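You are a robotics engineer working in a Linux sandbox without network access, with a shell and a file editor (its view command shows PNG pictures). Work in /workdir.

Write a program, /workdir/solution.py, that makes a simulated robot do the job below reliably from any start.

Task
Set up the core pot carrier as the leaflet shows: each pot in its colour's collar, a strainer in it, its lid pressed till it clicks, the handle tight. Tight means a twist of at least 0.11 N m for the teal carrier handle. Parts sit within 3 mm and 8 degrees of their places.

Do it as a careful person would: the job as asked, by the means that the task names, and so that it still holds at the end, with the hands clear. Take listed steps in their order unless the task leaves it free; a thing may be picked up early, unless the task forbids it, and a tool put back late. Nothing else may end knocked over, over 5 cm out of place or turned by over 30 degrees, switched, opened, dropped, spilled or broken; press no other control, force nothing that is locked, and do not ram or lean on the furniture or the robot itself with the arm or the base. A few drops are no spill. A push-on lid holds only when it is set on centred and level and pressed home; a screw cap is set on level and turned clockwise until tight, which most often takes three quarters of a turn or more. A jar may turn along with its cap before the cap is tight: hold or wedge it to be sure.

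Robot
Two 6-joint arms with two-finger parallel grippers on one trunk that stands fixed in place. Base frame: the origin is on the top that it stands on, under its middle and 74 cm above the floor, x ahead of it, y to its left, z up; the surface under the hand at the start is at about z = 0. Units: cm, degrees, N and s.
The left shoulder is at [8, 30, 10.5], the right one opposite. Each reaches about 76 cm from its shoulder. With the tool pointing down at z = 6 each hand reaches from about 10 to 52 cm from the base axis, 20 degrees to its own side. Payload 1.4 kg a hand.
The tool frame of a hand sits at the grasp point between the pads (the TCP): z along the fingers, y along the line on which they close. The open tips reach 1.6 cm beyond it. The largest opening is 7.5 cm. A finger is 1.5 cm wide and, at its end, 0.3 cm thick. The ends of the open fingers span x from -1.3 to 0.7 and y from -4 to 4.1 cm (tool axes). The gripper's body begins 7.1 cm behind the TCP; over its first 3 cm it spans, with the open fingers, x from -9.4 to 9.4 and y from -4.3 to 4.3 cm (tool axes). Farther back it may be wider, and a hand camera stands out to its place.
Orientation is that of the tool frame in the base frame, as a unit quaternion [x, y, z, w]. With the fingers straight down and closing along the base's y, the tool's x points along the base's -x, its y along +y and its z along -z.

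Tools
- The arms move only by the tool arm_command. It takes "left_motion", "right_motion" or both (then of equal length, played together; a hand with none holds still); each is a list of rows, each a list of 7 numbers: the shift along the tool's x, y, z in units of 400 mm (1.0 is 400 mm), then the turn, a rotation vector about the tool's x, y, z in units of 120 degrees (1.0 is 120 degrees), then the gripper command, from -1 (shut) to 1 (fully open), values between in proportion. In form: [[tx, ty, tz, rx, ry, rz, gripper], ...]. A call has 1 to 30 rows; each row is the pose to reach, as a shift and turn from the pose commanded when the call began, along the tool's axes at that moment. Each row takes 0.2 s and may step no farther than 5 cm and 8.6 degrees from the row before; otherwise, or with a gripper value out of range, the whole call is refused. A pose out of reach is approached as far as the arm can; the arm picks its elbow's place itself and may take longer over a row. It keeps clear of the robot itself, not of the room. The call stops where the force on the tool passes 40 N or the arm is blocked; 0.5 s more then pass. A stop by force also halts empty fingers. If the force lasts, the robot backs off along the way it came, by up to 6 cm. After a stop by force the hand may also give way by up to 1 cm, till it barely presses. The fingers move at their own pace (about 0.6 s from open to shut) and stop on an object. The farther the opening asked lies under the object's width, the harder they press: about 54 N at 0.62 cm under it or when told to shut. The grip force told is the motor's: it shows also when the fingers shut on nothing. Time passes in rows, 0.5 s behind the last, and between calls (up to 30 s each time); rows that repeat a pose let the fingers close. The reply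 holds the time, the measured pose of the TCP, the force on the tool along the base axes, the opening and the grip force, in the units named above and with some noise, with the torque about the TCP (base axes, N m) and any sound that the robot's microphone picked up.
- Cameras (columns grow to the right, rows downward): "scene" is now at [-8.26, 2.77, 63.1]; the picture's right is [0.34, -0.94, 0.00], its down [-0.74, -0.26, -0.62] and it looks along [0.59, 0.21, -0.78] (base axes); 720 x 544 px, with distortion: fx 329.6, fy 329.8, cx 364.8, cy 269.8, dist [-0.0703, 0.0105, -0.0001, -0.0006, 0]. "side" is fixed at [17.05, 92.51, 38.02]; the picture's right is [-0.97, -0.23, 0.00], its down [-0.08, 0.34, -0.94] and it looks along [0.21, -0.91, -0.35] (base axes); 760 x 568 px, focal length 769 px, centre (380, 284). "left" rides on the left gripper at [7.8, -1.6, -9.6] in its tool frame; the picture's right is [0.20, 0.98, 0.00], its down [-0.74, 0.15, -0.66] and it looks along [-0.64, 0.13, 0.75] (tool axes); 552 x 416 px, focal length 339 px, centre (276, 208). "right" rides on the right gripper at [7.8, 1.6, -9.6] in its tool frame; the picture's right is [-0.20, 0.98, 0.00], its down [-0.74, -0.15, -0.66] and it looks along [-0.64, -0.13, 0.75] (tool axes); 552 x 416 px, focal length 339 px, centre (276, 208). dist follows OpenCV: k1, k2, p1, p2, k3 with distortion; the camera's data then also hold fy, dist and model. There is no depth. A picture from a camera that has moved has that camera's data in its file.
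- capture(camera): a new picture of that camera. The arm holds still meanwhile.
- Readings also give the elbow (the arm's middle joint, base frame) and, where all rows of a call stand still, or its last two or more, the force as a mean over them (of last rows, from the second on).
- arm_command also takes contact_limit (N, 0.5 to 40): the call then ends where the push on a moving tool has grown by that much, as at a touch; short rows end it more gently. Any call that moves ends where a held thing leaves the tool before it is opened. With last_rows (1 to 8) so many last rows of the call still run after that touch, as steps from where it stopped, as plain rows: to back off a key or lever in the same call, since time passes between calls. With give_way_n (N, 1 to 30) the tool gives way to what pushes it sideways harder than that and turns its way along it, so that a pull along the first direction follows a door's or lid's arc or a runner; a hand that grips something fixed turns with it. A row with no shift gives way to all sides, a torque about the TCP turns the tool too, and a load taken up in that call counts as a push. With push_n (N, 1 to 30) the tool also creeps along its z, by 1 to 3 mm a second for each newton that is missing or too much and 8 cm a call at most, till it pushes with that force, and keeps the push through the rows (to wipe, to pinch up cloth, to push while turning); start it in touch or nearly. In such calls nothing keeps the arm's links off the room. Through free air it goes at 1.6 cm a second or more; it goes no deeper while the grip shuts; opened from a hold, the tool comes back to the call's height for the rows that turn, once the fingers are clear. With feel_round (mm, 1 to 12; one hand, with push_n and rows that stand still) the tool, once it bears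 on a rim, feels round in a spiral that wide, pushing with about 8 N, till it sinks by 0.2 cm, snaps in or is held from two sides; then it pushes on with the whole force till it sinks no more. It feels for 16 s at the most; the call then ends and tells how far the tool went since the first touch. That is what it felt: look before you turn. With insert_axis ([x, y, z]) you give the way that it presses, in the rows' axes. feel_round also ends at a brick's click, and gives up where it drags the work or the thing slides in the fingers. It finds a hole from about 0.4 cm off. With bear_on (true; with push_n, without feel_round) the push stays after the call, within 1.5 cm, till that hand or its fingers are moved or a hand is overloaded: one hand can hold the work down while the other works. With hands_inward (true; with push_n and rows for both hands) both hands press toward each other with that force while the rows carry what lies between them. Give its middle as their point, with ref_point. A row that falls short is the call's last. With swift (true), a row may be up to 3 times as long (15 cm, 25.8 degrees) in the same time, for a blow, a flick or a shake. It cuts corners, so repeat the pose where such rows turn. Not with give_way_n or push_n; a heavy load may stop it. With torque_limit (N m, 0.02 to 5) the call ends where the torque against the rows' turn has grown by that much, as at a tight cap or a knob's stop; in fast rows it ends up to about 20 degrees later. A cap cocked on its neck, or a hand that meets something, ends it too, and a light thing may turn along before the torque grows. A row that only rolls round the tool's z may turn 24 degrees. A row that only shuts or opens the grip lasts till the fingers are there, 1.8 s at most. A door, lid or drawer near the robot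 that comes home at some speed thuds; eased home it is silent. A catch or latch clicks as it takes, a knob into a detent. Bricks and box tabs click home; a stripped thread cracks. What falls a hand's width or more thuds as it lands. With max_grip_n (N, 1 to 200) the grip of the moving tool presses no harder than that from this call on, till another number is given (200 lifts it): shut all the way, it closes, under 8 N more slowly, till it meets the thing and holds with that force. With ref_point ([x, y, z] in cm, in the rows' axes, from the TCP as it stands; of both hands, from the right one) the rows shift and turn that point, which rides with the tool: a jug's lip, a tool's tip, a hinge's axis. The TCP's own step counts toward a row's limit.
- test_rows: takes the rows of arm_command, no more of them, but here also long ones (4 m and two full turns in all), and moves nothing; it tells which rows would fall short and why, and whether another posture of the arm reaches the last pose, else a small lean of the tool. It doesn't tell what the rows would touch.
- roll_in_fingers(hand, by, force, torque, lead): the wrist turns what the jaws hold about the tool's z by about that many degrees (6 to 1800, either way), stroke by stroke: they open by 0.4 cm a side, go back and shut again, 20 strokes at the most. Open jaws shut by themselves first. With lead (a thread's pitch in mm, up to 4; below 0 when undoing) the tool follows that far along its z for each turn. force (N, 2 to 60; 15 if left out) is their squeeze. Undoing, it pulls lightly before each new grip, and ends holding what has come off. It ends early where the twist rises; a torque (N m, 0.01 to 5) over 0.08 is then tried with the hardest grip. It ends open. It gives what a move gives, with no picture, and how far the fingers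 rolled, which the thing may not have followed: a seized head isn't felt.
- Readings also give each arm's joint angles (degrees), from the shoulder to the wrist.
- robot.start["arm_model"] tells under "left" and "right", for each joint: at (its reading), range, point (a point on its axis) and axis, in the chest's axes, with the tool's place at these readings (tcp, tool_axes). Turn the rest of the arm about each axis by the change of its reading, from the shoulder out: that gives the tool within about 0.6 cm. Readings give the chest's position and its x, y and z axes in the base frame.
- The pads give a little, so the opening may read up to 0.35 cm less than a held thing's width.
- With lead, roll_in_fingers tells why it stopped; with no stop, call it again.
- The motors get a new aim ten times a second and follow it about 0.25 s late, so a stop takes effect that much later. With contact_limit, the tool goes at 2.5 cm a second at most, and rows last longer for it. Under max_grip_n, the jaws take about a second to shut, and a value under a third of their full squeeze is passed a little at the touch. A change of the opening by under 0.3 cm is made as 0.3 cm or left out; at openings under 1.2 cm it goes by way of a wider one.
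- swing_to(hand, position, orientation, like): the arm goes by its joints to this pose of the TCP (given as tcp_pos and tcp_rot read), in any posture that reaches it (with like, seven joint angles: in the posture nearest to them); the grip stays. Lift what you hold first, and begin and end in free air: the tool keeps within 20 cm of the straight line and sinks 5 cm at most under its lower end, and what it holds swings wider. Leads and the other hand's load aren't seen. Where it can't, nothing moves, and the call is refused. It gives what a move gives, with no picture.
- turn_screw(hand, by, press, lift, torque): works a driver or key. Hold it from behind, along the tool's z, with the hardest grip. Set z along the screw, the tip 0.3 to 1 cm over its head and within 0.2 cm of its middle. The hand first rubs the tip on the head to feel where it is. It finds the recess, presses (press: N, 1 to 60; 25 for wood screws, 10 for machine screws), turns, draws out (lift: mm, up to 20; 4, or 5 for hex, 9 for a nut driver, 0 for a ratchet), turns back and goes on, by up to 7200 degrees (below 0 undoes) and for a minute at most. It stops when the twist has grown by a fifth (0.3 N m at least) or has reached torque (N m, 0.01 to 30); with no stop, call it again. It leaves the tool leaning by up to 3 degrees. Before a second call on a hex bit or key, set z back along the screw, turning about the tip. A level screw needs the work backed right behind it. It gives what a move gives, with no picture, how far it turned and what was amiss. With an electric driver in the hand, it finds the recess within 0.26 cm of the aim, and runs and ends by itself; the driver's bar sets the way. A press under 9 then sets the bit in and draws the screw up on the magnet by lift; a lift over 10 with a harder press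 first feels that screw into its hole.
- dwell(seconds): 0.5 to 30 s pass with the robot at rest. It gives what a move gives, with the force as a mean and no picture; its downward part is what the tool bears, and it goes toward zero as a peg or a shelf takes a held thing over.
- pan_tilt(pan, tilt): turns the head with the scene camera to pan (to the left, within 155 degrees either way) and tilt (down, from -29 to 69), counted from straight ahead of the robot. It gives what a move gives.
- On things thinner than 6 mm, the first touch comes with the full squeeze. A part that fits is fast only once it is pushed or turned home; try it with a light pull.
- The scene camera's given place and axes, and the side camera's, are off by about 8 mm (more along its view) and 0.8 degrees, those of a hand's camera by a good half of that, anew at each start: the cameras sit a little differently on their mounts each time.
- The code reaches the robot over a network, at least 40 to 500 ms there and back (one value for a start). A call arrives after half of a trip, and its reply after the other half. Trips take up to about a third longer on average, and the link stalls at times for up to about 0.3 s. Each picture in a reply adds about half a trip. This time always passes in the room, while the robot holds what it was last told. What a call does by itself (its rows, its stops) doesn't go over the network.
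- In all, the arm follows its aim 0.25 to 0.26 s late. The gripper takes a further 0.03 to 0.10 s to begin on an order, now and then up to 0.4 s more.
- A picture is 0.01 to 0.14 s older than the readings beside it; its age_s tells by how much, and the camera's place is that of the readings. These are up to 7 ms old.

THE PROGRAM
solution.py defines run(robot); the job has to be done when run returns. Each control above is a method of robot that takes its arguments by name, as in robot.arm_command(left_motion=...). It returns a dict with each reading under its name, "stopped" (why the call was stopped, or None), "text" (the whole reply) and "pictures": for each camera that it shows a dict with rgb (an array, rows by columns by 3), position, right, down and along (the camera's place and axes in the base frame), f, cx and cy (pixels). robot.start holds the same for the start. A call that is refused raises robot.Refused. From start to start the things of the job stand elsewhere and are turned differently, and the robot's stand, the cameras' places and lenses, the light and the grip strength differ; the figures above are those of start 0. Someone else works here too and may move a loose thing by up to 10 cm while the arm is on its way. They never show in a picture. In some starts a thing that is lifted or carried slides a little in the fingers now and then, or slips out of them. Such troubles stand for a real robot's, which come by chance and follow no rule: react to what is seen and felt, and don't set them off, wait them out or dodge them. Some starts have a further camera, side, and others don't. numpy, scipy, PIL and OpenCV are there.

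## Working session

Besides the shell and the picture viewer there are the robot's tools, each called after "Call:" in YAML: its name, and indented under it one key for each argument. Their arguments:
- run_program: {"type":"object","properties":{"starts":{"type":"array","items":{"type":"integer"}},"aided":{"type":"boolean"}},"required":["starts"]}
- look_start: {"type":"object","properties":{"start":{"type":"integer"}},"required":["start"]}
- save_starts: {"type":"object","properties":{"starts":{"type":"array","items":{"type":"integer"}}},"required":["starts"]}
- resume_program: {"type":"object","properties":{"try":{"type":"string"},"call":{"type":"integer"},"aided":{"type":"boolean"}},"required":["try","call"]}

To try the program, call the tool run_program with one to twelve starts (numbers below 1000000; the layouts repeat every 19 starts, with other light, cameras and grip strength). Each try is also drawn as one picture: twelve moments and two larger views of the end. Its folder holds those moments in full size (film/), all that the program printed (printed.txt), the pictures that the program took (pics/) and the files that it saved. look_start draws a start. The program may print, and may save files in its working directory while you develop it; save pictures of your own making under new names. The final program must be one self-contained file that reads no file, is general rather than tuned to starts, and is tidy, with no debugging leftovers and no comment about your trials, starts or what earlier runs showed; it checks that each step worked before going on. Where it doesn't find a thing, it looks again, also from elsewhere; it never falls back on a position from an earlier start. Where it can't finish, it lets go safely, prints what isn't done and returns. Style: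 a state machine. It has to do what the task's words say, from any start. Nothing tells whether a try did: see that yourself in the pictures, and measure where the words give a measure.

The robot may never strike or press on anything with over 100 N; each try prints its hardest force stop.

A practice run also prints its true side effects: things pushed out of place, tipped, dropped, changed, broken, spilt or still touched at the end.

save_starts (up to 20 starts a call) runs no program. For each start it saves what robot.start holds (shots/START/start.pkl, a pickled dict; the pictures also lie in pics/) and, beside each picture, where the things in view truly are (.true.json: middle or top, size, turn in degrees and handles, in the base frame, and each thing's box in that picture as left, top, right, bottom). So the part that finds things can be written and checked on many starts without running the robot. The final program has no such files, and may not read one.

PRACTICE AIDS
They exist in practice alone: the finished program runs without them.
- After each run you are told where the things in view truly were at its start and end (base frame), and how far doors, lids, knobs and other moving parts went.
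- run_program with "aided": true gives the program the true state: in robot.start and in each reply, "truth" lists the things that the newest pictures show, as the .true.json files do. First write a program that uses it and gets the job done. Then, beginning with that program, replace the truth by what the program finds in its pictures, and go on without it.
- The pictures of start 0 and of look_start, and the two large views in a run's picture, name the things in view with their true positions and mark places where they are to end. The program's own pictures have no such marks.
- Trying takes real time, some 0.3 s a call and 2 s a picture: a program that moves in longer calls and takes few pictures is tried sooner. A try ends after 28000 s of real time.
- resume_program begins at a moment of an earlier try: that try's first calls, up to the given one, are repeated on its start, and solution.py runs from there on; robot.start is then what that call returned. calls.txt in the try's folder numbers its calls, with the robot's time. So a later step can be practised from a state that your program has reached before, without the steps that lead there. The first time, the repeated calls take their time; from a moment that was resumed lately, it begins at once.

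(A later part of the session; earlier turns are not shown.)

```bash
cd /workdir && cat src/d_arm.py && cat src/a_geometry.py
```

```text
# ---------------------------------------------------------------------------------------------- moving

WIDE = 7.5
FINGER_POINTS = np.array([  # x, y from the inner face, z and a radius
    (0.55, 0.28, 1.6, 0), (-0.55, 0.28, 1.6, 0), (0.55, 0, 1.6, 0), (-0.55, 0, 1.6, 0), (0.55, 0.45, 0.8, 0),
    (-1.3, 0.3, 0.8, 0), (0.55, 0.65, 0, 0), (-0.7, 0.65, 0, 0), (-2.1, 0.3, 0, 0.1), (0.5, 0.8, -1.5, 0.4),
    (-1.4, 0.8, -1.5, 0.4), (-3.5, 0.2, -1.5, 0.4), (0.4, 1.5, -3.5, 0.8), (-3, 1.2, -3.5, 0.8), (-6.3, 0.2, -3.5, 0.7),
    (0.3, 2.2, -5, 1.0), (-4, 1.8, -5, 1.0), (-9.1, 0.2, -4.9, 1.0)])
BODY_POINTS = np.array([(x, y, -8, 1.8) for x in (-8.4, -4.4, -0.4) for y in (-3.2, 0, 3.2)]
                       + [(-4.4, 0, z, 3.8) for z in (-11, -14, -17)] + [(2.5, 0, -11.6, 1.8)])


class Stopped(Exception):
    """A move ended before its last row."""


class Arm:
    """An arm. Its readings follow the model; the hand follows the chain, which is off by these errors:
    six joint offsets, six plays, four sags under the arm's weight, and the base's shift and tilt."""

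    parent = None
    PLAY = np.array([0.14, 0.04, 0.04, 0.07, 0.07, 0.07])
    DRAG = np.array([0.14, 0.30, 0.25, 0.23, 0.27, 0.21])  # how far friction keeps each joint behind its command

    def __init__(self, link, side, belief):
        start = link.robot.start
        self.link, self.side, self.belief = link, side, belief
        self.model, self.chain = (Chain(start["arm_model"][side], np.array(start["chest position"])) for _ in range(2))
        self.sign = 1 if side == "left" else -1
        self.errors = np.r_[np.zeros(12), 0.05, 0.05, 0.5, 1.8, np.zeros(4), -0.6]
        self.angles = self.held = self.pressed = None
        self.grip, self.clasp, self.fingers_seen = 1.0, 0.0, 0
        self.note(start)
        # In its first posture the hand's place is read to a few millimetres, whatever the joints' errors are.
        self.nudge(np.r_[np.zeros(16), self.read.p - self.hand.p, 0, 0])
        tie = np.eye(21)
        tie[16:19] = -self.slopes(self.hand.p)[:3]
        tie[16:19, 16:19] = np.eye(3)
        sizes = np.r_[0.6, 0.9, 1.1, 2.5, 2.0, 2.5, self.PLAY, 0.08, 0.15, 0.35, 0.8, 0.25, 0.25, 0.25, 0.4, 0.6]
        belief.enrol(self, tie @ np.diag(sizes ** 2) @ tie.T)
        self.park = self.tucked(self.true[0])
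        self.command, self.command_known = self.read, False
        self.mount = self.read.inverse() @ camera_pose(start["pictures"][side])
        self.camera = Camera(belief, side, self, self.mount, spread(0.35, 0.35))

    @property
    def parked(self):
        return abs(self.true - self.park).max() < 8

    @property
    def empty(self):
        return not self.held or self.opening < self.clasp - 0.8

    def note(self, reply):
        self.opening = reply[self.side + "_gripper_width"]
        self.force, self.torque = np.array(reply[self.side + "_ft_force"]), np.array(reply[self.side + "_torque"])
        self.note_pose(Pose(Rotation.from_quat(reply[self.side + "_tcp_rot"]).as_matrix(), reply[self.side + "_tcp_pos"]))

    def note_pose(self, read):
        angles = self.model.inverse(read.R, read.p)
        if self.angles is not None:
            change = bends(angles - self.angles)
            kept = np.exp(-np.maximum(abs(change) - 0.05, 0) / 0.8)
            self.errors[6:12] *= kept
            self.belief.loosen(self.slot[6:12], np.diag(self.PLAY ** 2 * (1 - kept ** 2)), kept)
            self.belief.loosen(self.slot[:6], np.diag(2e-5 * np.minimum(abs(change), 30)))
        self.read, self.angles = read, angles
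        self.nudge(0.0)

    def torques(self, angles):
        """What the weights of the links put on shoulder, elbow and the wrist's two bending joints (N m)."""
        shoulder, elbow, fore, wrist = self.chain.joints(angles)
        R, p = self.chain.forward(angles)
        masses = ((0.8, (shoulder + elbow) / 2), (0.6, elbow), (0.6, (elbow + fore) / 2), (0.4, fore), (0.7, wrist),
                  (0.65, p + R @ (-4.4, 0, -9)))
        across, sideways = self.axes(angles)
        pivots = ((shoulder, across, 0), (elbow, across, 2), (fore, across, 4), (wrist, sideways, 5))
        return 0.098 * np.stack([sum(mass * np.sum(np.cross(pivot - at, UP) * axis, -1) for mass, at in masses[first:])
                                 for pivot, axis, first in pivots], -1)

    @staticmethod
    def axes(angles):
        return heading(angles[..., 0] + 90), (about(2, angles[..., 0]) @ about(1, angles[..., 3]))[..., 0]

    def correction(self, angles):
        change = np.zeros_like(angles) + self.errors[:6] + self.errors[6:12]
        change[..., 1:5] += self.errors[12:16] * self.torques(angles)
        return unbend(change)

    def readings_for(self, angles):
        return angles - self.correction(angles - self.correction(angles))

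    def nudge(self, step):
        self.errors += step
        self.chain.base = self.model.base + self.errors[16:19]
        self.chain.footing = about(0, self.errors[19]) @ about(1, self.errors[20])
        self.true = self.angles + self.correction(self.angles)
        self.hand = Pose(*self.chain.forward(self.true))

    def pose(self):
        return self.hand

    def slopes(self, pivot):
        shoulder, elbow, fore, wrist = self.chain.joints(self.true)
        across, sideways = self.axes(self.true)
        base = self.chain.base
        axes = np.radians([UP, across, across, across, sideways, self.hand.axis, (1, 0, 0), (0, 1, 0)])
        twists = np.c_[np.cross(axes, pivot - np.array([base, shoulder, elbow, fore, wrist, wrist, base, base])), axes].T
        return np.c_[twists[:, :6], twists[:, :6], twists[:, 1:5] * self.torques(self.angles), np.eye(6, 3), twists[:, 6:]]

    def margin(self, angles):
        return self.chain.margin(self.readings_for(angles))

    def balls(self, angles, opening):
        """Middles and radii of balls that cover the hand and then, in the last four, the end of the forearm."""
        finger = FINGER_POINTS + (0, opening / 2, 0, 0)
        points = np.vstack([finger, finger * (1, -1, 1, 1), BODY_POINTS, (7.9, -1.6 * self.sign, -11.2, 2.6)])
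        R, p = self.chain.forward(angles)
        _, elbow, fore, wrist = self.chain.joints(angles)
        links = np.stack([wrist - 5.5 * self.axes(angles)[1], fore, (2 * fore + elbow) / 3, (fore + 2 * elbow) / 3], -2)
        hand = points[:, :3] @ np.swapaxes(R, -1, -2) + p[..., None, :]
        return np.concatenate([hand, links], -2), np.r_[points[:, 3], 3.6, 4.8, 4, 4]

    def hulls(self, own):
        """Sets of points whose hulls cover the arm in a picture; its own camera needs the fingers exactly."""
        shapes = [self.hand((FINGER + (0, self.opening / 2, 0)) * (1, sign, 1)) for sign in (1, -1)]
        cube = np.array(np.meshgrid(*[(-0.8, 0.8)] * 3)).reshape(3, -1).T
        shoulder, elbow, fore, wrist = self.chain.joints(self.true)
        limbs = [(self.chain.base + 3 * UP, shoulder, 5.0), (shoulder, elbow, 4.5)]
        if not own:
            limbs += [(elbow + 2 * UP, fore + 2 * UP, 5.5), (fore, wrist, 5.5), (wrist, self.hand((-4.4, 0, -8)), 6.0),
                      (self.hand((-4.4, 0, -11.5)), self.camera.pose().p, 2.0)]
        return shapes + [np.vstack([a + size * cube, b + size * cube]) for a, b, size in limbs]

    def tucked(self, swing):
        """Joint angles with the hand high and drawn in."""
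        return self.chain.inverse(pointing(swing, 20.0), self.chain.base + 28 * heading(swing) + 20 * UP)

    def angles_for(self, pose):
        return self.chain.inverse(pose.R, pose.p)

    def tipped(self, pose, pivot):
        """The pose, with the fingers swung outward about the pivot if the wrist can't bend as far as it asks."""
        across = heading(bearing(pose.p - self.chain.base) - 90)
        R = turn(np.radians(np.arange(0, 31, 2))[:, None] * across)
        p = pivot + R @ (pose.p - pivot)
        first = np.argmax(self.margin(self.chain.inverse(R @ pose.R, p)) > 2)
        return Pose(R[first] @ pose.R, p[first])

    def aim(self):
        """Where the hand is or, while something holds it back, where it is told to be."""
        return self.hand if self.pressed is None else Pose(*self.chain.forward(self.pressed))

    def halt(self):
        self.command, self.command_known, self.pressed = self.read, False, None
        raise Stopped

    def send(self, rows, **options):
        """Plays the rows and tells whether all of them were within reach."""
        reply = self.link.call("arm_command", **{self.side + "_motion": rows}, **options)
        if reply["stopped"] or (self.held and self.empty):
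            self.halt()
        return "out of reach" not in reply["text"]

    def pass_through(self, points, rest, **options):
        """One call through joint angles, with each joint's command led by as much as it will drag."""
        wanted, leads = self.readings_for(points), [np.zeros(6)]
        for change in bends(np.diff(np.vstack([self.angles, wanted]), axis=0)):
            leads.append(np.clip(leads[-1] + 2 * change, -self.DRAG, self.DRAG))
        R, p = self.model.forward(wanted + unbend(np.array(leads[1:])))
        shifts, turns = (p - self.command.p) @ self.command.R, np.degrees(rotvec(self.command.R.T @ R))
        rows = np.c_[shifts / 40, turns / 120, np.full(len(points), self.grip)].tolist()
        within = self.send(rows + rows[-1:] * rest, **options)
        miss = self.read.step_from(Pose(*self.model.forward(wanted[-1])))
        if not within and np.linalg.norm(miss[:3]) > 0.7:
            self.halt()
        held_back = np.linalg.norm(miss[:3]) > 0.25 and self.force @ unit(miss[:3]) > 3
        gain = 0.8 if not (self.command_known and within) else 0.45 if len(points) == 1 else 0.25
        self.command = Pose(R[-1], p[-1]).moved(miss * gain * (not held_back))
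        self.command_known, self.pressed = True, points[-1] if held_back else None

    def follow(self, path, pace=3.5, opening=None, rest=0, spin=6.0, **options):
        """Moves through the joint angles of path, by pace cm and spin degrees a row at most."""
        if opening is not None:
            self.grip = grip_for(opening)
        path = np.vstack([self.angles_for(self.aim()), path[1:]])
        R, p = self.chain.forward(path)
        turns = np.degrees(np.linalg.norm(rotvec(np.swapaxes(R[:-1], 1, 2) @ R[1:]), axis=1))
        effort = np.r_[0, np.cumsum(np.maximum(np.linalg.norm(np.diff(p, axis=0), axis=1) / pace, turns / spin) + 1e-6)]
        marks = np.linspace(0, effort[-1], int(np.ceil(effort[-1])) + 1)[1:]
        points = np.stack([np.interp(marks, effort, column) for column in path.T], 1)
        pieces = np.array_split(points, int(np.ceil(len(points) / 26)))
        for piece in pieces:
            self.pass_through(piece, rest if piece is pieces[-1] else 0, **options)

    def glide(self, target, pace=2.0, rest=1, **options):
        """Moves the hand along the straight line to a pose."""
        start = self.aim()
        steps = np.linspace(0, 1, 12)[:, None] * target.step_from(start)
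        self.follow(self.chain.inverse(turn(steps[:, 3:]) @ start.R, start.p + steps[:, :3]), pace, rest=rest, **options)

    def rise(self, height, pace=1.5):
        target = self.hand.shifted(height * UP)
        self.glide(self.tipped(target, target((0, 0, 1.6))), pace)

    def jaws(self, opening, **options):
        self.grip = grip_for(opening)
        self.send([[0.0] * 6 + [self.grip]] * 2, **options)


def grip_for(opening):
    return float(np.clip((opening - 3.8) / 3.75, -1, 1))


def camera_pose(picture):
    u, _, vt = np.linalg.svd(np.array([picture["right"], picture["down"], picture["along"]], float).T)
    return Pose(u @ vt, picture["position"])


class Camera(Frame):
    def __init__(self, belief, name, parent, local, doubt):
        super().__init__(belief, parent, local, doubt)
        self.name, self.balance = name, Balance()


class Link:
    """The robot's controls; passes each reply's readings on to the arms."""

    def __init__(self, robot, belief):
        self.robot, self.clicks = robot, 0
        self.arms = [Arm(self, side, belief) for side in ("left", "right")]

    def call(self, control, **arguments):
        reply = getattr(self.robot, control)(**arguments)
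        if "left_tcp_pos" in reply:
            for arm in self.arms:
                arm.note(reply)
        self.clicks += any(sound in str(reply.get("heard")) for sound in ("snap", "click"))
        return reply
import cv2
import numpy as np
from scipy.linalg import block_diag
from scipy.spatial.transform import Rotation

# Lengths are in cm and angles in degrees, except where a name or comment says otherwise.
UP = np.array([0.0, 0.0, 1.0])
COLOURS = ("red", "orange", "yellow", "green", "blue", "purple")  # clockwise round the disc
HUES = dict(red=0, orange=25, yellow=49, green=137, blue=218, purple=267, teal=184)

DISC_RADIUS, DISC_TOP, COLLAR_CIRCLE = 8.11, 1.3, 5.6
COLLAR_OUTER, COLLAR_INNER, COLLAR_TOP = 2.03, 1.69, 2.2
STUD_TOP, TRAY_TOP = 2.1, 0.37
SHAPES = dict(pot=(1.615, 2.97, 1.4), strainer=(1.295, 3.45, 1.06), lid=(1.89, 1.74, 1.66))  # radius, height, bore
HANDLE = ((1.19, 0.0, 1.18), (0.65, 1.18, 5.7), (1.12, 5.7, 5.88), (1.32, 5.88, 7.03), (1.12, 7.03, 7.2))  # radius, from, to
SEAT = dict(pot=DISC_TOP, strainer=1.78, lid=3.72, handle=DISC_TOP)  # height of a part's foot on the carrier
POT_RIM = SEAT["pot"] + SHAPES["pot"][1]


def unit(v):
    v = np.asarray(v, float)
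    return v / np.maximum(np.linalg.norm(v, axis=-1, keepdims=True), 1e-12)


def wrap(angle):
    return (np.asarray(angle) + 180.0) % 360.0 - 180.0


def bearing(v):
    v = np.asarray(v)
    return np.degrees(np.arctan2(v[..., 1], v[..., 0]))


def heading(angle):
    a = np.radians(angle)
    return np.stack([np.cos(a), np.sin(a), np.zeros_like(a)], -1)


def span(a, b):
    """Horizontal distance."""
    return np.linalg.norm(np.asarray(a)[..., :2] - np.asarray(b)[..., :2], axis=-1)


def at_height(p, z):
    return np.array([p[0], p[1], z], float)


def angle_between(a, b):
    return float(np.degrees(np.arccos(np.clip(unit(a) @ unit(b), -1, 1))))


def ramp(x, low, high):
    return np.clip((x - low) / (high - low), 0.0, 1.0)


def about(axis, angle):
    """Rotation matrices about the base axis 0, 1 or 2."""
    a = np.radians(angle)
    i, j = (axis + 1) % 3, (axis + 2) % 3
    m = np.zeros(np.shape(a) + (3, 3))
    m[..., axis, axis] = 1
    m[..., i, i] = m[..., j, j] = np.cos(a)
    m[..., j, i] = np.sin(a)
    m[..., i, j] = -np.sin(a)
    return m


def skew(v):
    return np.cross(np.eye(3), v)


def turn(rotvec):
    return Rotation.from_rotvec(rotvec).as_matrix()


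def rotvec(matrix):
    return Rotation.from_matrix(matrix).as_rotvec()


def turn_onto(a, b):
    """The smallest rotation that takes direction a to direction b."""
    axis = np.cross(unit(a), unit(b))
    if np.linalg.norm(axis) < 1e-9:
        axis = np.cross(a, [0.6, 0.8, 0.1])
    return turn(unit(axis) * np.radians(angle_between(a, b)))


def pointing(yaw, lean):
    """Tool axes with a level closing line: fingers down, their tips swung by lean toward yaw."""
    return about(2, yaw) @ about(1, 180.0 - np.asarray(lean, float))


class Pose:
    """Axes (as columns) and origin of a frame."""

    def __init__(self, axes, origin):
        self.R, self.p = np.array(axes, float), np.array(origin, float)

    def __matmul__(self, other):
        return Pose(self.R @ other.R, self.R @ other.p + self.p)

    def __call__(self, points):
        return np.asarray(points) @ self.R.T + self.p

    def inverse(self):
        return Pose(self.R.T, -self.R.T @ self.p)

    def shifted(self, shift):
        return Pose(self.R, self.p + shift)

    def moved(self, step):
        """Shifted by step[:3] and turned about its origin by the rotation vector step[3:] (radians)."""
        return Pose(turn(step[3:]) @ self.R, self.p + step[:3])

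    def step_from(self, other):
        return np.r_[self.p - other.p, rotvec(self.R @ other.R.T)]

    @property
    def axis(self):
        return self.R[:, 2]


def upright(point, yaw=0.0):
    return Pose(about(2, yaw), point)


def bends(angles):
    """Turns the slopes of an arm's links into the angles between them."""
    return np.concatenate([angles[..., :2], np.diff(angles[..., 1:4]), angles[..., 4:]], -1)


def unbend(angles):
    return np.concatenate([angles[..., :1], np.cumsum(angles[..., 1:4], -1), angles[..., 4:]], -1)


class Chain:
    """An arm's links. Its angles are: bearing of the arm's plane; slopes of upper arm, forearm and
    wrist link from the vertical; side lean and roll of the tool."""

    def __init__(self, model, chest):
        point, at = np.array(model["point"]) + chest, model["at"]
        axis, tool = np.array(model["axis"]), np.array(model["tool_axes"]).T
        wrist = point[5] + axis[5] * ((point[6] - point[5]) @ axis[5])
        self.base, self.footing = at_height(point[0], 0.0), np.eye(3)
        self.shoulder = (span(point[1], point[0]), point[1][2])
        self.links = np.linalg.norm([point[3] - point[1], point[4] - point[3], wrist - point[4]], axis=1)
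        self.reach = tool.T @ (np.array(model["tcp"]) + chest - wrist)
        self.crook = at[1] + at[3] - angle_between(point[4] - point[3], UP)
        limits = np.array(model["range"])
        self.limits = np.array([np.sort(limits[0] * axis[0][2]), limits[1],
                                (self.crook + 14, limits[3][1]), limits[4], limits[5] - 90, limits[6]])

    def joints(self, angles):
        """Places of shoulder, elbow, forearm's end and wrist."""
        out, up = heading(angles[..., 0]) @ self.footing.T, self.footing[:, 2]
        points = [self.base + out * self.shoulder[0] + up * self.shoulder[1]]
        for k, length in enumerate(self.links):
            slope = np.radians(angles[..., k + 1, None])
            points.append(points[-1] + length * (out * np.sin(slope) + up * np.cos(slope)))
        return points

    def forward(self, angles):
        R = self.footing @ about(2, angles[..., 0]) @ about(1, angles[..., 3]) @ about(0, angles[..., 4]) @ about(2, angles[..., 5])
        return R, self.joints(angles)[3] + R @ self.reach

    def inverse(self, R, p):
        wrist = (p - R @ self.reach - self.base) @ self.footing
        swing = bearing(wrist)
        M = about(2, -swing) @ self.footing.T @ R
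        slope = np.arctan2(M[..., 0, 2], M[..., 2, 2]) % (2 * np.pi)
        out = np.hypot(wrist[..., 0], wrist[..., 1]) - self.shoulder[0] - self.links[2] * np.sin(slope)
        up = wrist[..., 2] - self.shoulder[1] - self.links[2] * np.cos(slope)
        far, (l1, l2) = np.hypot(out, up), self.links[:2]
        line = np.arctan2(out, up)
        upper = line - np.arccos(np.clip((far ** 2 + l1 ** 2 - l2 ** 2) / (2 * far * l1), -1, 1))
        fore = line + np.arccos(np.clip((far ** 2 + l2 ** 2 - l1 ** 2) / (2 * far * l2), -1, 1))
        side, roll = -np.arcsin(np.clip(M[..., 1, 2], -1, 1)), np.arctan2(M[..., 1, 0], M[..., 1, 1])
        return np.stack([swing, *np.degrees([upper, fore, slope, side, roll])], -1)

    def margin(self, angles):
        """How far the nearest joint is from its end."""
        q = bends(angles) + (0, 0, self.crook, -self.crook, 0, 0)
        return np.minimum(q - self.limits[:, 0], self.limits[:, 1] - q).min(-1)
```

```bash
cd /workdir && cat src/f_plan.py
```

```text
# ---------------------------------------------------------------------------------------------- planning

LIFT = 4.0  # how high the hand hovers over a place
TIP_HEIGHT = dict(pot=1.5, strainer=2.5, lid=0.7, handle=5.75)  # of the fingertips over an upright part's foot
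KNOB_OPENING = 4.0
YAWS = np.arange(0.0, 360, 10)
SEAT_LEANS = {12: 0.0, 6: 0.15, 18: 0.3, 0: 0.5, 24: 1.2}  # leans of the hand, and what each costs
SCREW_LEANS = {0: 0.0, 6: 0.5, 12: 1.0, 20: 2.0}
# The hand's lean as it takes a part and as it leaves it, and what that costs; the part tips by the difference.
SHIFTS = tuple((lean, lean, cost) for lean, cost in {12: 0.0, 4: 0.1, 20: 0.2, 28: 0.6, -12: 0.8, -22: 1.2, 36: 1.5, 42: 2.5}.items())
HANDLE_TURNS = ((38, -52, 0.0), (30, -60, 0.1), (44, -46, 0.1), (-24, 66, 0.5), (-18, 72, 0.8))
PART_TURNS = ((44, -22, 0.0), (-22, 44, 0.0), (38, -20, 0.5), (-18, 40, 0.5))
LID_TURNS = ((-30, 52, 0.0), (-28, 48, 1.0), (-24, 48, 2.0))  # from its back onto its side


def hold(height, lean, depth=0.0):
    """The hand's pose in the frame of a part whose axis passes, at a height, depth behind the fingertips."""
    R = pointing(0.0, lean)
    return Pose(R, UP * height - R @ (-0.1, 0, 1.6 - depth))


def grip_on(part, tilt, lean, turning):
    """The hold on a part that rests with a tilt of 0, 90 or 180 either way, for a hand with that lean."""
    if tilt == 0:
        return hold(TIP_HEIGHT[part.kind], lean)
    if part.kind == "handle" and (turning or abs(tilt) == 90):
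        return hold(np.mean(HANDLE[3][1:]), tilt + lean, 0.5)
    return hold(part.height / 2, tilt + lean, 0.3)


def spare_grip(part, tilt, lean):
    """Another hold on a lying part: on the handle's foot, or on the two ends of any other."""
    if part.kind == "handle":
        return hold(HANDLE[0][2] / 2, tilt + lean, 0.4)
    return Pose(about(1, -tilt) @ about(2, 90.0), UP * part.height / 2) @ hold(0.0, lean, 0.3)


def by_ends(grip):
    return abs(grip.R[2, 1]) > 0.7


def breadth(part, grip):
    return part.height if by_ends(grip) else 2 * part.radius


def turns_for(part, tilt):
    return HANDLE_TURNS if part.kind == "handle" else LID_TURNS if part.kind == "lid" and abs(posture(tilt)) == 180 else PART_TURNS


def all_round(place):
    return [upright(place, yaw) for yaw in YAWS]


def level_frames(pose, height, tilt):
    """The frames with a level y axis and about that tilt which describe a round part at the pose."""
    slant = angle_between(pose.axis, UP)
    if 9 < slant < 171:
        senses = [np.sign(tilt)] if abs(tilt) == 90 else [1, -1]
        return [Pose(about(2, bearing(sense * pose.axis)) @ about(1, sense * slant), pose.p) for sense in senses]
    foot = pose((0, 0, height / 2)) - UP * height / 2 * np.cos(np.radians(tilt))
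    return [Pose(about(2, yaw) @ about(1, tilt), foot) for yaw in YAWS]


def posture(tilt):
    return 90 * int(round(tilt / 90))


class Stance:
    """A pose of the hand, the pose that the part has then, and how awkward that is."""

    def __init__(self, cost, hand=None, part=None):
        self.cost, self.hand, self.part, self.stroke = cost, hand, part, 0.0


class Move:
    """One arm's taking of a part and setting it down, on the carrier if it has a berth."""

    def __init__(self, part, arm, opening, take, leave, cost, berth=None):
        self.part, self.arm, self.opening, self.take, self.leave, self.berth = part, arm, opening, take, leave, berth
        self.cost, self.tries = cost + take.cost + leave.cost, 0

    @property
    def grip(self):
        """The hand's planned pose in the part's frame."""
        return self.take.part.inverse() @ self.take.hand


def cheapest(options):
    return min((option for option in options if option and np.isfinite(option.cost)), key=lambda option: option.cost, default=None)


class Planner:
    def __init__(self, bench):
        self.bench, self.spurned = bench, []

    def spurn(self, hand):
        """Makes poses like one in which something went wrong less welcome."""
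        self.spurned.append(hand)

    def costs(self, arm, poses, grip, opening, ignore, lift=LIFT):
        """How awkward the grip is on a part at each of the poses, together with the way up from there."""
        R = np.array([pose.R for pose in poses])
        R, p = R @ grip.R, np.array([pose.p for pose in poses]) + R @ grip.p
        low, high = arm.chain.inverse(R, p), arm.chain.inverse(R, p + lift * UP)
        margin = np.minimum(arm.margin(low), arm.margin(high))
        cost, fits = np.full(len(p), np.inf), margin > 2
        if fits.any():
            gap = np.minimum(*(self.bench.clearance(arm, angles[fits], opening, ignore) for angles in (low, high)))
            cost[fits] = np.where(gap > 0.15, 0.5 / np.clip(gap, 0.15, 3), np.inf) + 5 / np.minimum(margin[fits], 30)
        for hand in self.spurned:
            cost += 2.5 * np.exp(-(span(p, hand.p) / 4) ** 2 - (3 - np.sum(R * hand.R, (1, 2))) / 0.2)
        return cost + 0.3 * (low[:, 5] / 90) ** 2

    def stance(self, arm, poses, grip, opening, ignore, lift=LIFT, extra=0.0):
        """The best way to stand with the grip on a part, which may have any of the poses."""
        cost = self.costs(arm, poses, grip, opening, ignore, lift) + extra
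        best = int(np.argmin(cost))
        return Stance(cost[best], poses[best] @ grip, poses[best])

    def taking(self, arm, part, poses, grip):
        """The stance and the opening with which to come down on a part."""
        for spare, extra in ((1.8, 0.0), (1.0, 0.8)):
            stance = self.stance(arm, poses, grip, breadth(part, grip) + spare, [part], extra=extra)
            if stance.cost < 3:
                break
        return stance, breadth(part, grip) + spare

    def leaving(self, arm, part, grip, berth, foot):
        """The stance in which a part is seated; for the handle, the one that begins the best stroke."""
        below = [part] + [other for other in self.bench.parts if other.berth == berth]
        if part.kind != "handle":
            return self.stance(arm, all_round(foot), grip, 2 * part.radius + 0.7, below)
        poses = all_round(foot)
        cost, stances = self.costs(arm, poses, grip, KNOB_OPENING, below, 1.3), []
        for steps in (18, 15, 12, 9, 6, 4):
            total = np.mean([np.roll(cost, k) for k in range(steps + 1)], 0) + 12 / steps
            best = int(np.argmin(total))
            stances.append(Stance(total[best], poses[best] @ grip, poses[best]))
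            stances[-1].stroke = YAWS[steps]
        return min(stances, key=lambda stance: stance.cost)

    def seating(self, part, pose, berth, foot):
        """The best move of a part that stands at the pose straight to its seat, where its foot is to be."""
        moves = []
        for arm in self.bench.arms:
            for lean, cost in (SCREW_LEANS if part.kind == "handle" else SEAT_LEANS).items():
                grip = grip_on(part, 0, lean, False)
                leave = self.leaving(arm, part, grip, berth, foot)
                if np.isfinite(leave.cost):
                    take, opening = self.taking(arm, part, level_frames(pose, part.height, 0), grip)
                    moves.append(Move(part, arm, opening, take, leave, cost, berth))
        return cheapest(moves)

    def spots(self, part, count=24):
        """Bare places on the table, well apart, that lie handy for the arm nearest the disc."""
        bench, room = self.bench, max(part.radius, part.height / 2) + 1.5
        free = cv2.distanceTransform(np.uint8(bench.bare), cv2.DIST_L2, 5) * MAP_STEP
        free = np.minimum(free, bench.over_table(bench.grid) - 4)
        for other in bench.parts + [bench.disc]:
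            if other.loose and other is not part:
                free = np.minimum(free, span(bench.grid, other.middle()) - max(other.radius, other.height / 2) - 3 * bool(other.stuck))
        main = min(bench.arms, key=lambda arm: span(arm.chain.base, bench.disc.pose().p))
        score = abs(span(bench.grid, main.chain.base) - 30) / 6 + np.maximum(12 - bench.over_table(bench.grid), 0) / 4
        score += (span(bench.grid, part.middle()) + span(bench.grid, bench.disc.pose().p)) / 30
        score += np.where(free < room, np.inf, 0.8 * np.maximum(room + 2 - free, 0))
        for _ in range(count):
            if np.isfinite(score.min()):
                spot = bench.grid[np.unravel_index(score.argmin(), score.shape)]
                score[span(bench.grid, spot) < 4.5] = np.inf
                yield spot

    def onward(self, part, spot, tilt, berth, foot):
        """For each yaw, how awkward the next move is of a part that is left on the spot with that tilt."""
        if posture(tilt) == 0:
            move = self.seating(part, upright(spot), berth, foot)
            return move.cost if move else 12.0
        costs = []
        for arm in self.bench.arms:
            for take, leave, cost in turns_for(part, tilt):
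                rest = abs(posture(tilt)) * np.sign(leave - take)
                poses = [part.resting(spot, yaw + 180 * (rest * tilt < 0), rest) for yaw in YAWS]
                costs.append(cost + self.costs(arm, poses, grip_on(part, rest, take, True), 2 * part.radius + 1.8, [part]))
        return np.min(costs, 0) + 5.0

    def transfer(self, part, leans, berth, foot):
        """The best move of a part to a bare place, with any of the pairs of leans, from where it can go on."""
        ways, moves, rest = [], [], posture(part.tilt)
        for arm in self.bench.arms:
            for take, leave, cost in leans:
                for tilt in {rest * np.sign(leave - take)} if leave != take else {rest, -rest}:
                    grips = [grip_on(part, tilt, take, leave != take)]
                    if leave == take and rest == 90:
                        grips.append(spare_grip(part, tilt, take))
                    for grip in grips:
                        stance, opening = self.taking(arm, part, level_frames(part.pose(), part.height, tilt), grip)
                        if np.isfinite(stance.cost):
                            ways.append((stance.cost + cost, arm, grip, stance, opening, cost, tilt + take - leave))
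        ways = sorted(ways, key=lambda way: way[0])[:5]
        for spot in self.spots(part) if ways else ():
            onward, found = {}, []
            for _, arm, grip, stance, opening, cost, tilt in ways:
                poses = [part.resting(spot, yaw, tilt) for yaw in YAWS]
                if np.isfinite(self.costs(arm, poses, grip, opening, [part]).min()):
                    if posture(tilt) not in onward:
                        onward[posture(tilt)] = self.onward(part, spot, tilt, berth, foot)
                    leave = self.stance(arm, poses, grip, opening, [part], extra=onward[posture(tilt)])
                    found.append(Move(part, arm, opening, stance, leave, cost))
            moves += [cheapest(found)] if cheapest(found) else []
            if len(moves) >= 4 and cheapest(moves).cost < 4 + 2 * len(moves):
                break
        return cheapest(moves)

    def next_move(self, part, berth, foot):
        """The move that brings a loose part to its seat, or nearer to that."""
        if posture(part.tilt) == 0:
            move, good = self.seating(part, part.pose(), berth, foot), 4.5
        else:
            move, good = self.transfer(part, turns_for(part, part.tilt), berth, foot), 9.0
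        if move and move.cost < good:
            return move
        return cheapest([move, self.transfer(part, SHIFTS, berth, foot)])

    def putting_away(self, arm, part):
        """The stance in which a held part can be left on a bare place, as upright as the hand's hold allows."""
        grip = part.local.inverse()
        lean = np.degrees(np.arctan2(grip.axis[0], -grip.axis[2]))
        for tilt in sorted((0, 90, -90, 180, -180), key=lambda tilt: abs(lean - tilt - 10))[:2]:
            for spot in self.spots(part):
                stance = self.stance(arm, [part.resting(spot, yaw, tilt) for yaw in YAWS], grip, arm.clasp + 1.8, [part])
                if np.isfinite(stance.cost):
                    return stance
        return None

    def pressing(self, lid):
        """The move of shut fingertips onto the middle of a lid."""
        below = [part for part in self.bench.parts if part.berth == lid.berth]
        moves = []
        for arm in self.bench.arms:
            for lean, cost in SEAT_LEANS.items():
                stance = self.stance(arm, all_round(lid.pose().p), hold(lid.height, lean), 0.0, below, 3.0)
                moves.append(Move(lid, arm, 0.0, stance, stance, cost + 1.5 * arm.parked, lid.berth))
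        return cheapest(moves)

    def screwing(self, handle):
        """The move of an open hand to the start of a stroke on the handle, once that stands on the carrier."""
        moves = []
        for arm in self.bench.arms:
            for lean, cost in SCREW_LEANS.items():
                stance = self.leaving(arm, handle, grip_on(handle, 0, lean, False), handle.berth, handle.pose().p)
                moves.append(Move(handle, arm, KNOB_OPENING, stance, stance, cost, handle.berth))
        return cheapest(moves)

    def viewpoint(self, arm, target, distance=24, roll=0, lean=10, lowest=12):
        """A pose from which the hand's camera has the target in clear view, a little over the middle of its picture."""
        yaw, leans, away = (a.ravel() for a in np.meshgrid(YAWS, np.arange(-16, 50, 8), distance + np.arange(-4, 22, 4)))
        R = pointing(yaw, leans)
        p = target - R @ arm.mount.p - away[:, None] * (R @ arm.mount.R @ unit((0, -0.12, 1)))
        p[:, 2] = np.maximum(p[:, 2], lowest)
        angles, sight = arm.chain.inverse(R, p), target - p - R @ arm.mount.p
        ahead = np.sum(unit(sight) * (R @ arm.mount.axis), 1)
        line = target - np.linspace(0, 1, 12)[:, None, None] * sight
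        passing = np.min([post.distance(line) for post in self.bench.posts], (0, 1))
        cost = abs(away - distance) / 8 + abs(leans - lean) / 25 + abs(angles[:, 5] - roll) / 50
        cost += 60 * np.maximum(0.95 - ahead, 0) + np.maximum(5 - passing, 0)
        fits = np.flatnonzero((arm.margin(angles) > 4) & (ahead > 0.88) & (passing > 1))
        fits = fits[np.argsort(cost[fits])][:300]
        if not len(fits):
            return None
        gap = self.bench.clearance(arm, angles[fits], WIDE)
        best = fits[np.argmin(cost[fits] + np.where(gap > 1.5, 2 * np.maximum(3 - gap, 0), np.inf))]
        return Pose(R[best], p[best]) if gap.max() > 1.5 else None

    def parking(self, arm):
        """Joint angles with the hand high and swung outward, as far as it stays over the table."""
        for swing in arm.sign * np.arange(72.0, -1, -8):
            angles = arm.tucked(swing)
            inside = self.bench.over_table(arm.chain.base + 34 * heading(swing)) > 0
            if inside and self.bench.clearance(arm, angles[None], WIDE)[0] > 3:
                break
        return angles

    @staticmethod
    def raised(arm, angles, height):
        """The same pose higher up, drawn in and tipped outward as far as the arm's reach asks."""
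        R, p = arm.chain.forward(angles)
        share = np.linspace(0, 1, 11)[:, None]
        options = arm.chain.inverse(turn(0.5 * share * heading(angles[0] - 90)) @ R, p + height * UP - 6 * share * heading(angles[0]))
        margin = arm.margin(options)
        return options[np.argmax(margin > 3)] if margin.max() > 3 else angles

    def route(self, arm, goal, opening):
        """Joint angles along a clear way from where the arm is to the goal's."""
        start = arm.true

        def dense(keys):
            legs = [keys[0][None]]
            for a, b in zip(keys, keys[1:]):
                far = np.linalg.norm(arm.chain.forward(a)[1] - arm.chain.forward(b)[1]) + abs(a - b).max() / 6
                legs.append(np.linspace(a, b, int(far / 1.5) + 2)[1:])
            return np.vstack(legs)

        ways = [[]] + [[self.raised(arm, start, h), self.raised(arm, goal, h)] for h in (2.5, 5, 9, 14)]
        ways += [[way[0], arm.tucked(start[0]), arm.tucked(goal[0]), way[1]] for way in (ways[1], ways[3])]
        ends = self.bench.clearance(arm, np.array([start, goal]), opening)
        best = (-np.inf, None)
        for way in ways:
            path = dense([start, *way, goal])
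            places = arm.chain.forward(path)[1]
            needed = np.minimum(1.8, np.min(ends[:, None] - 0.1 + 0.25 * span(places[[0, -1], None], places), 0))
            spare = np.min(self.bench.clearance(arm, path, opening) - needed)
            if spare > best[0]:
                best = (spare, path)
            if spare >= 0:
                break
        return best[1]
```

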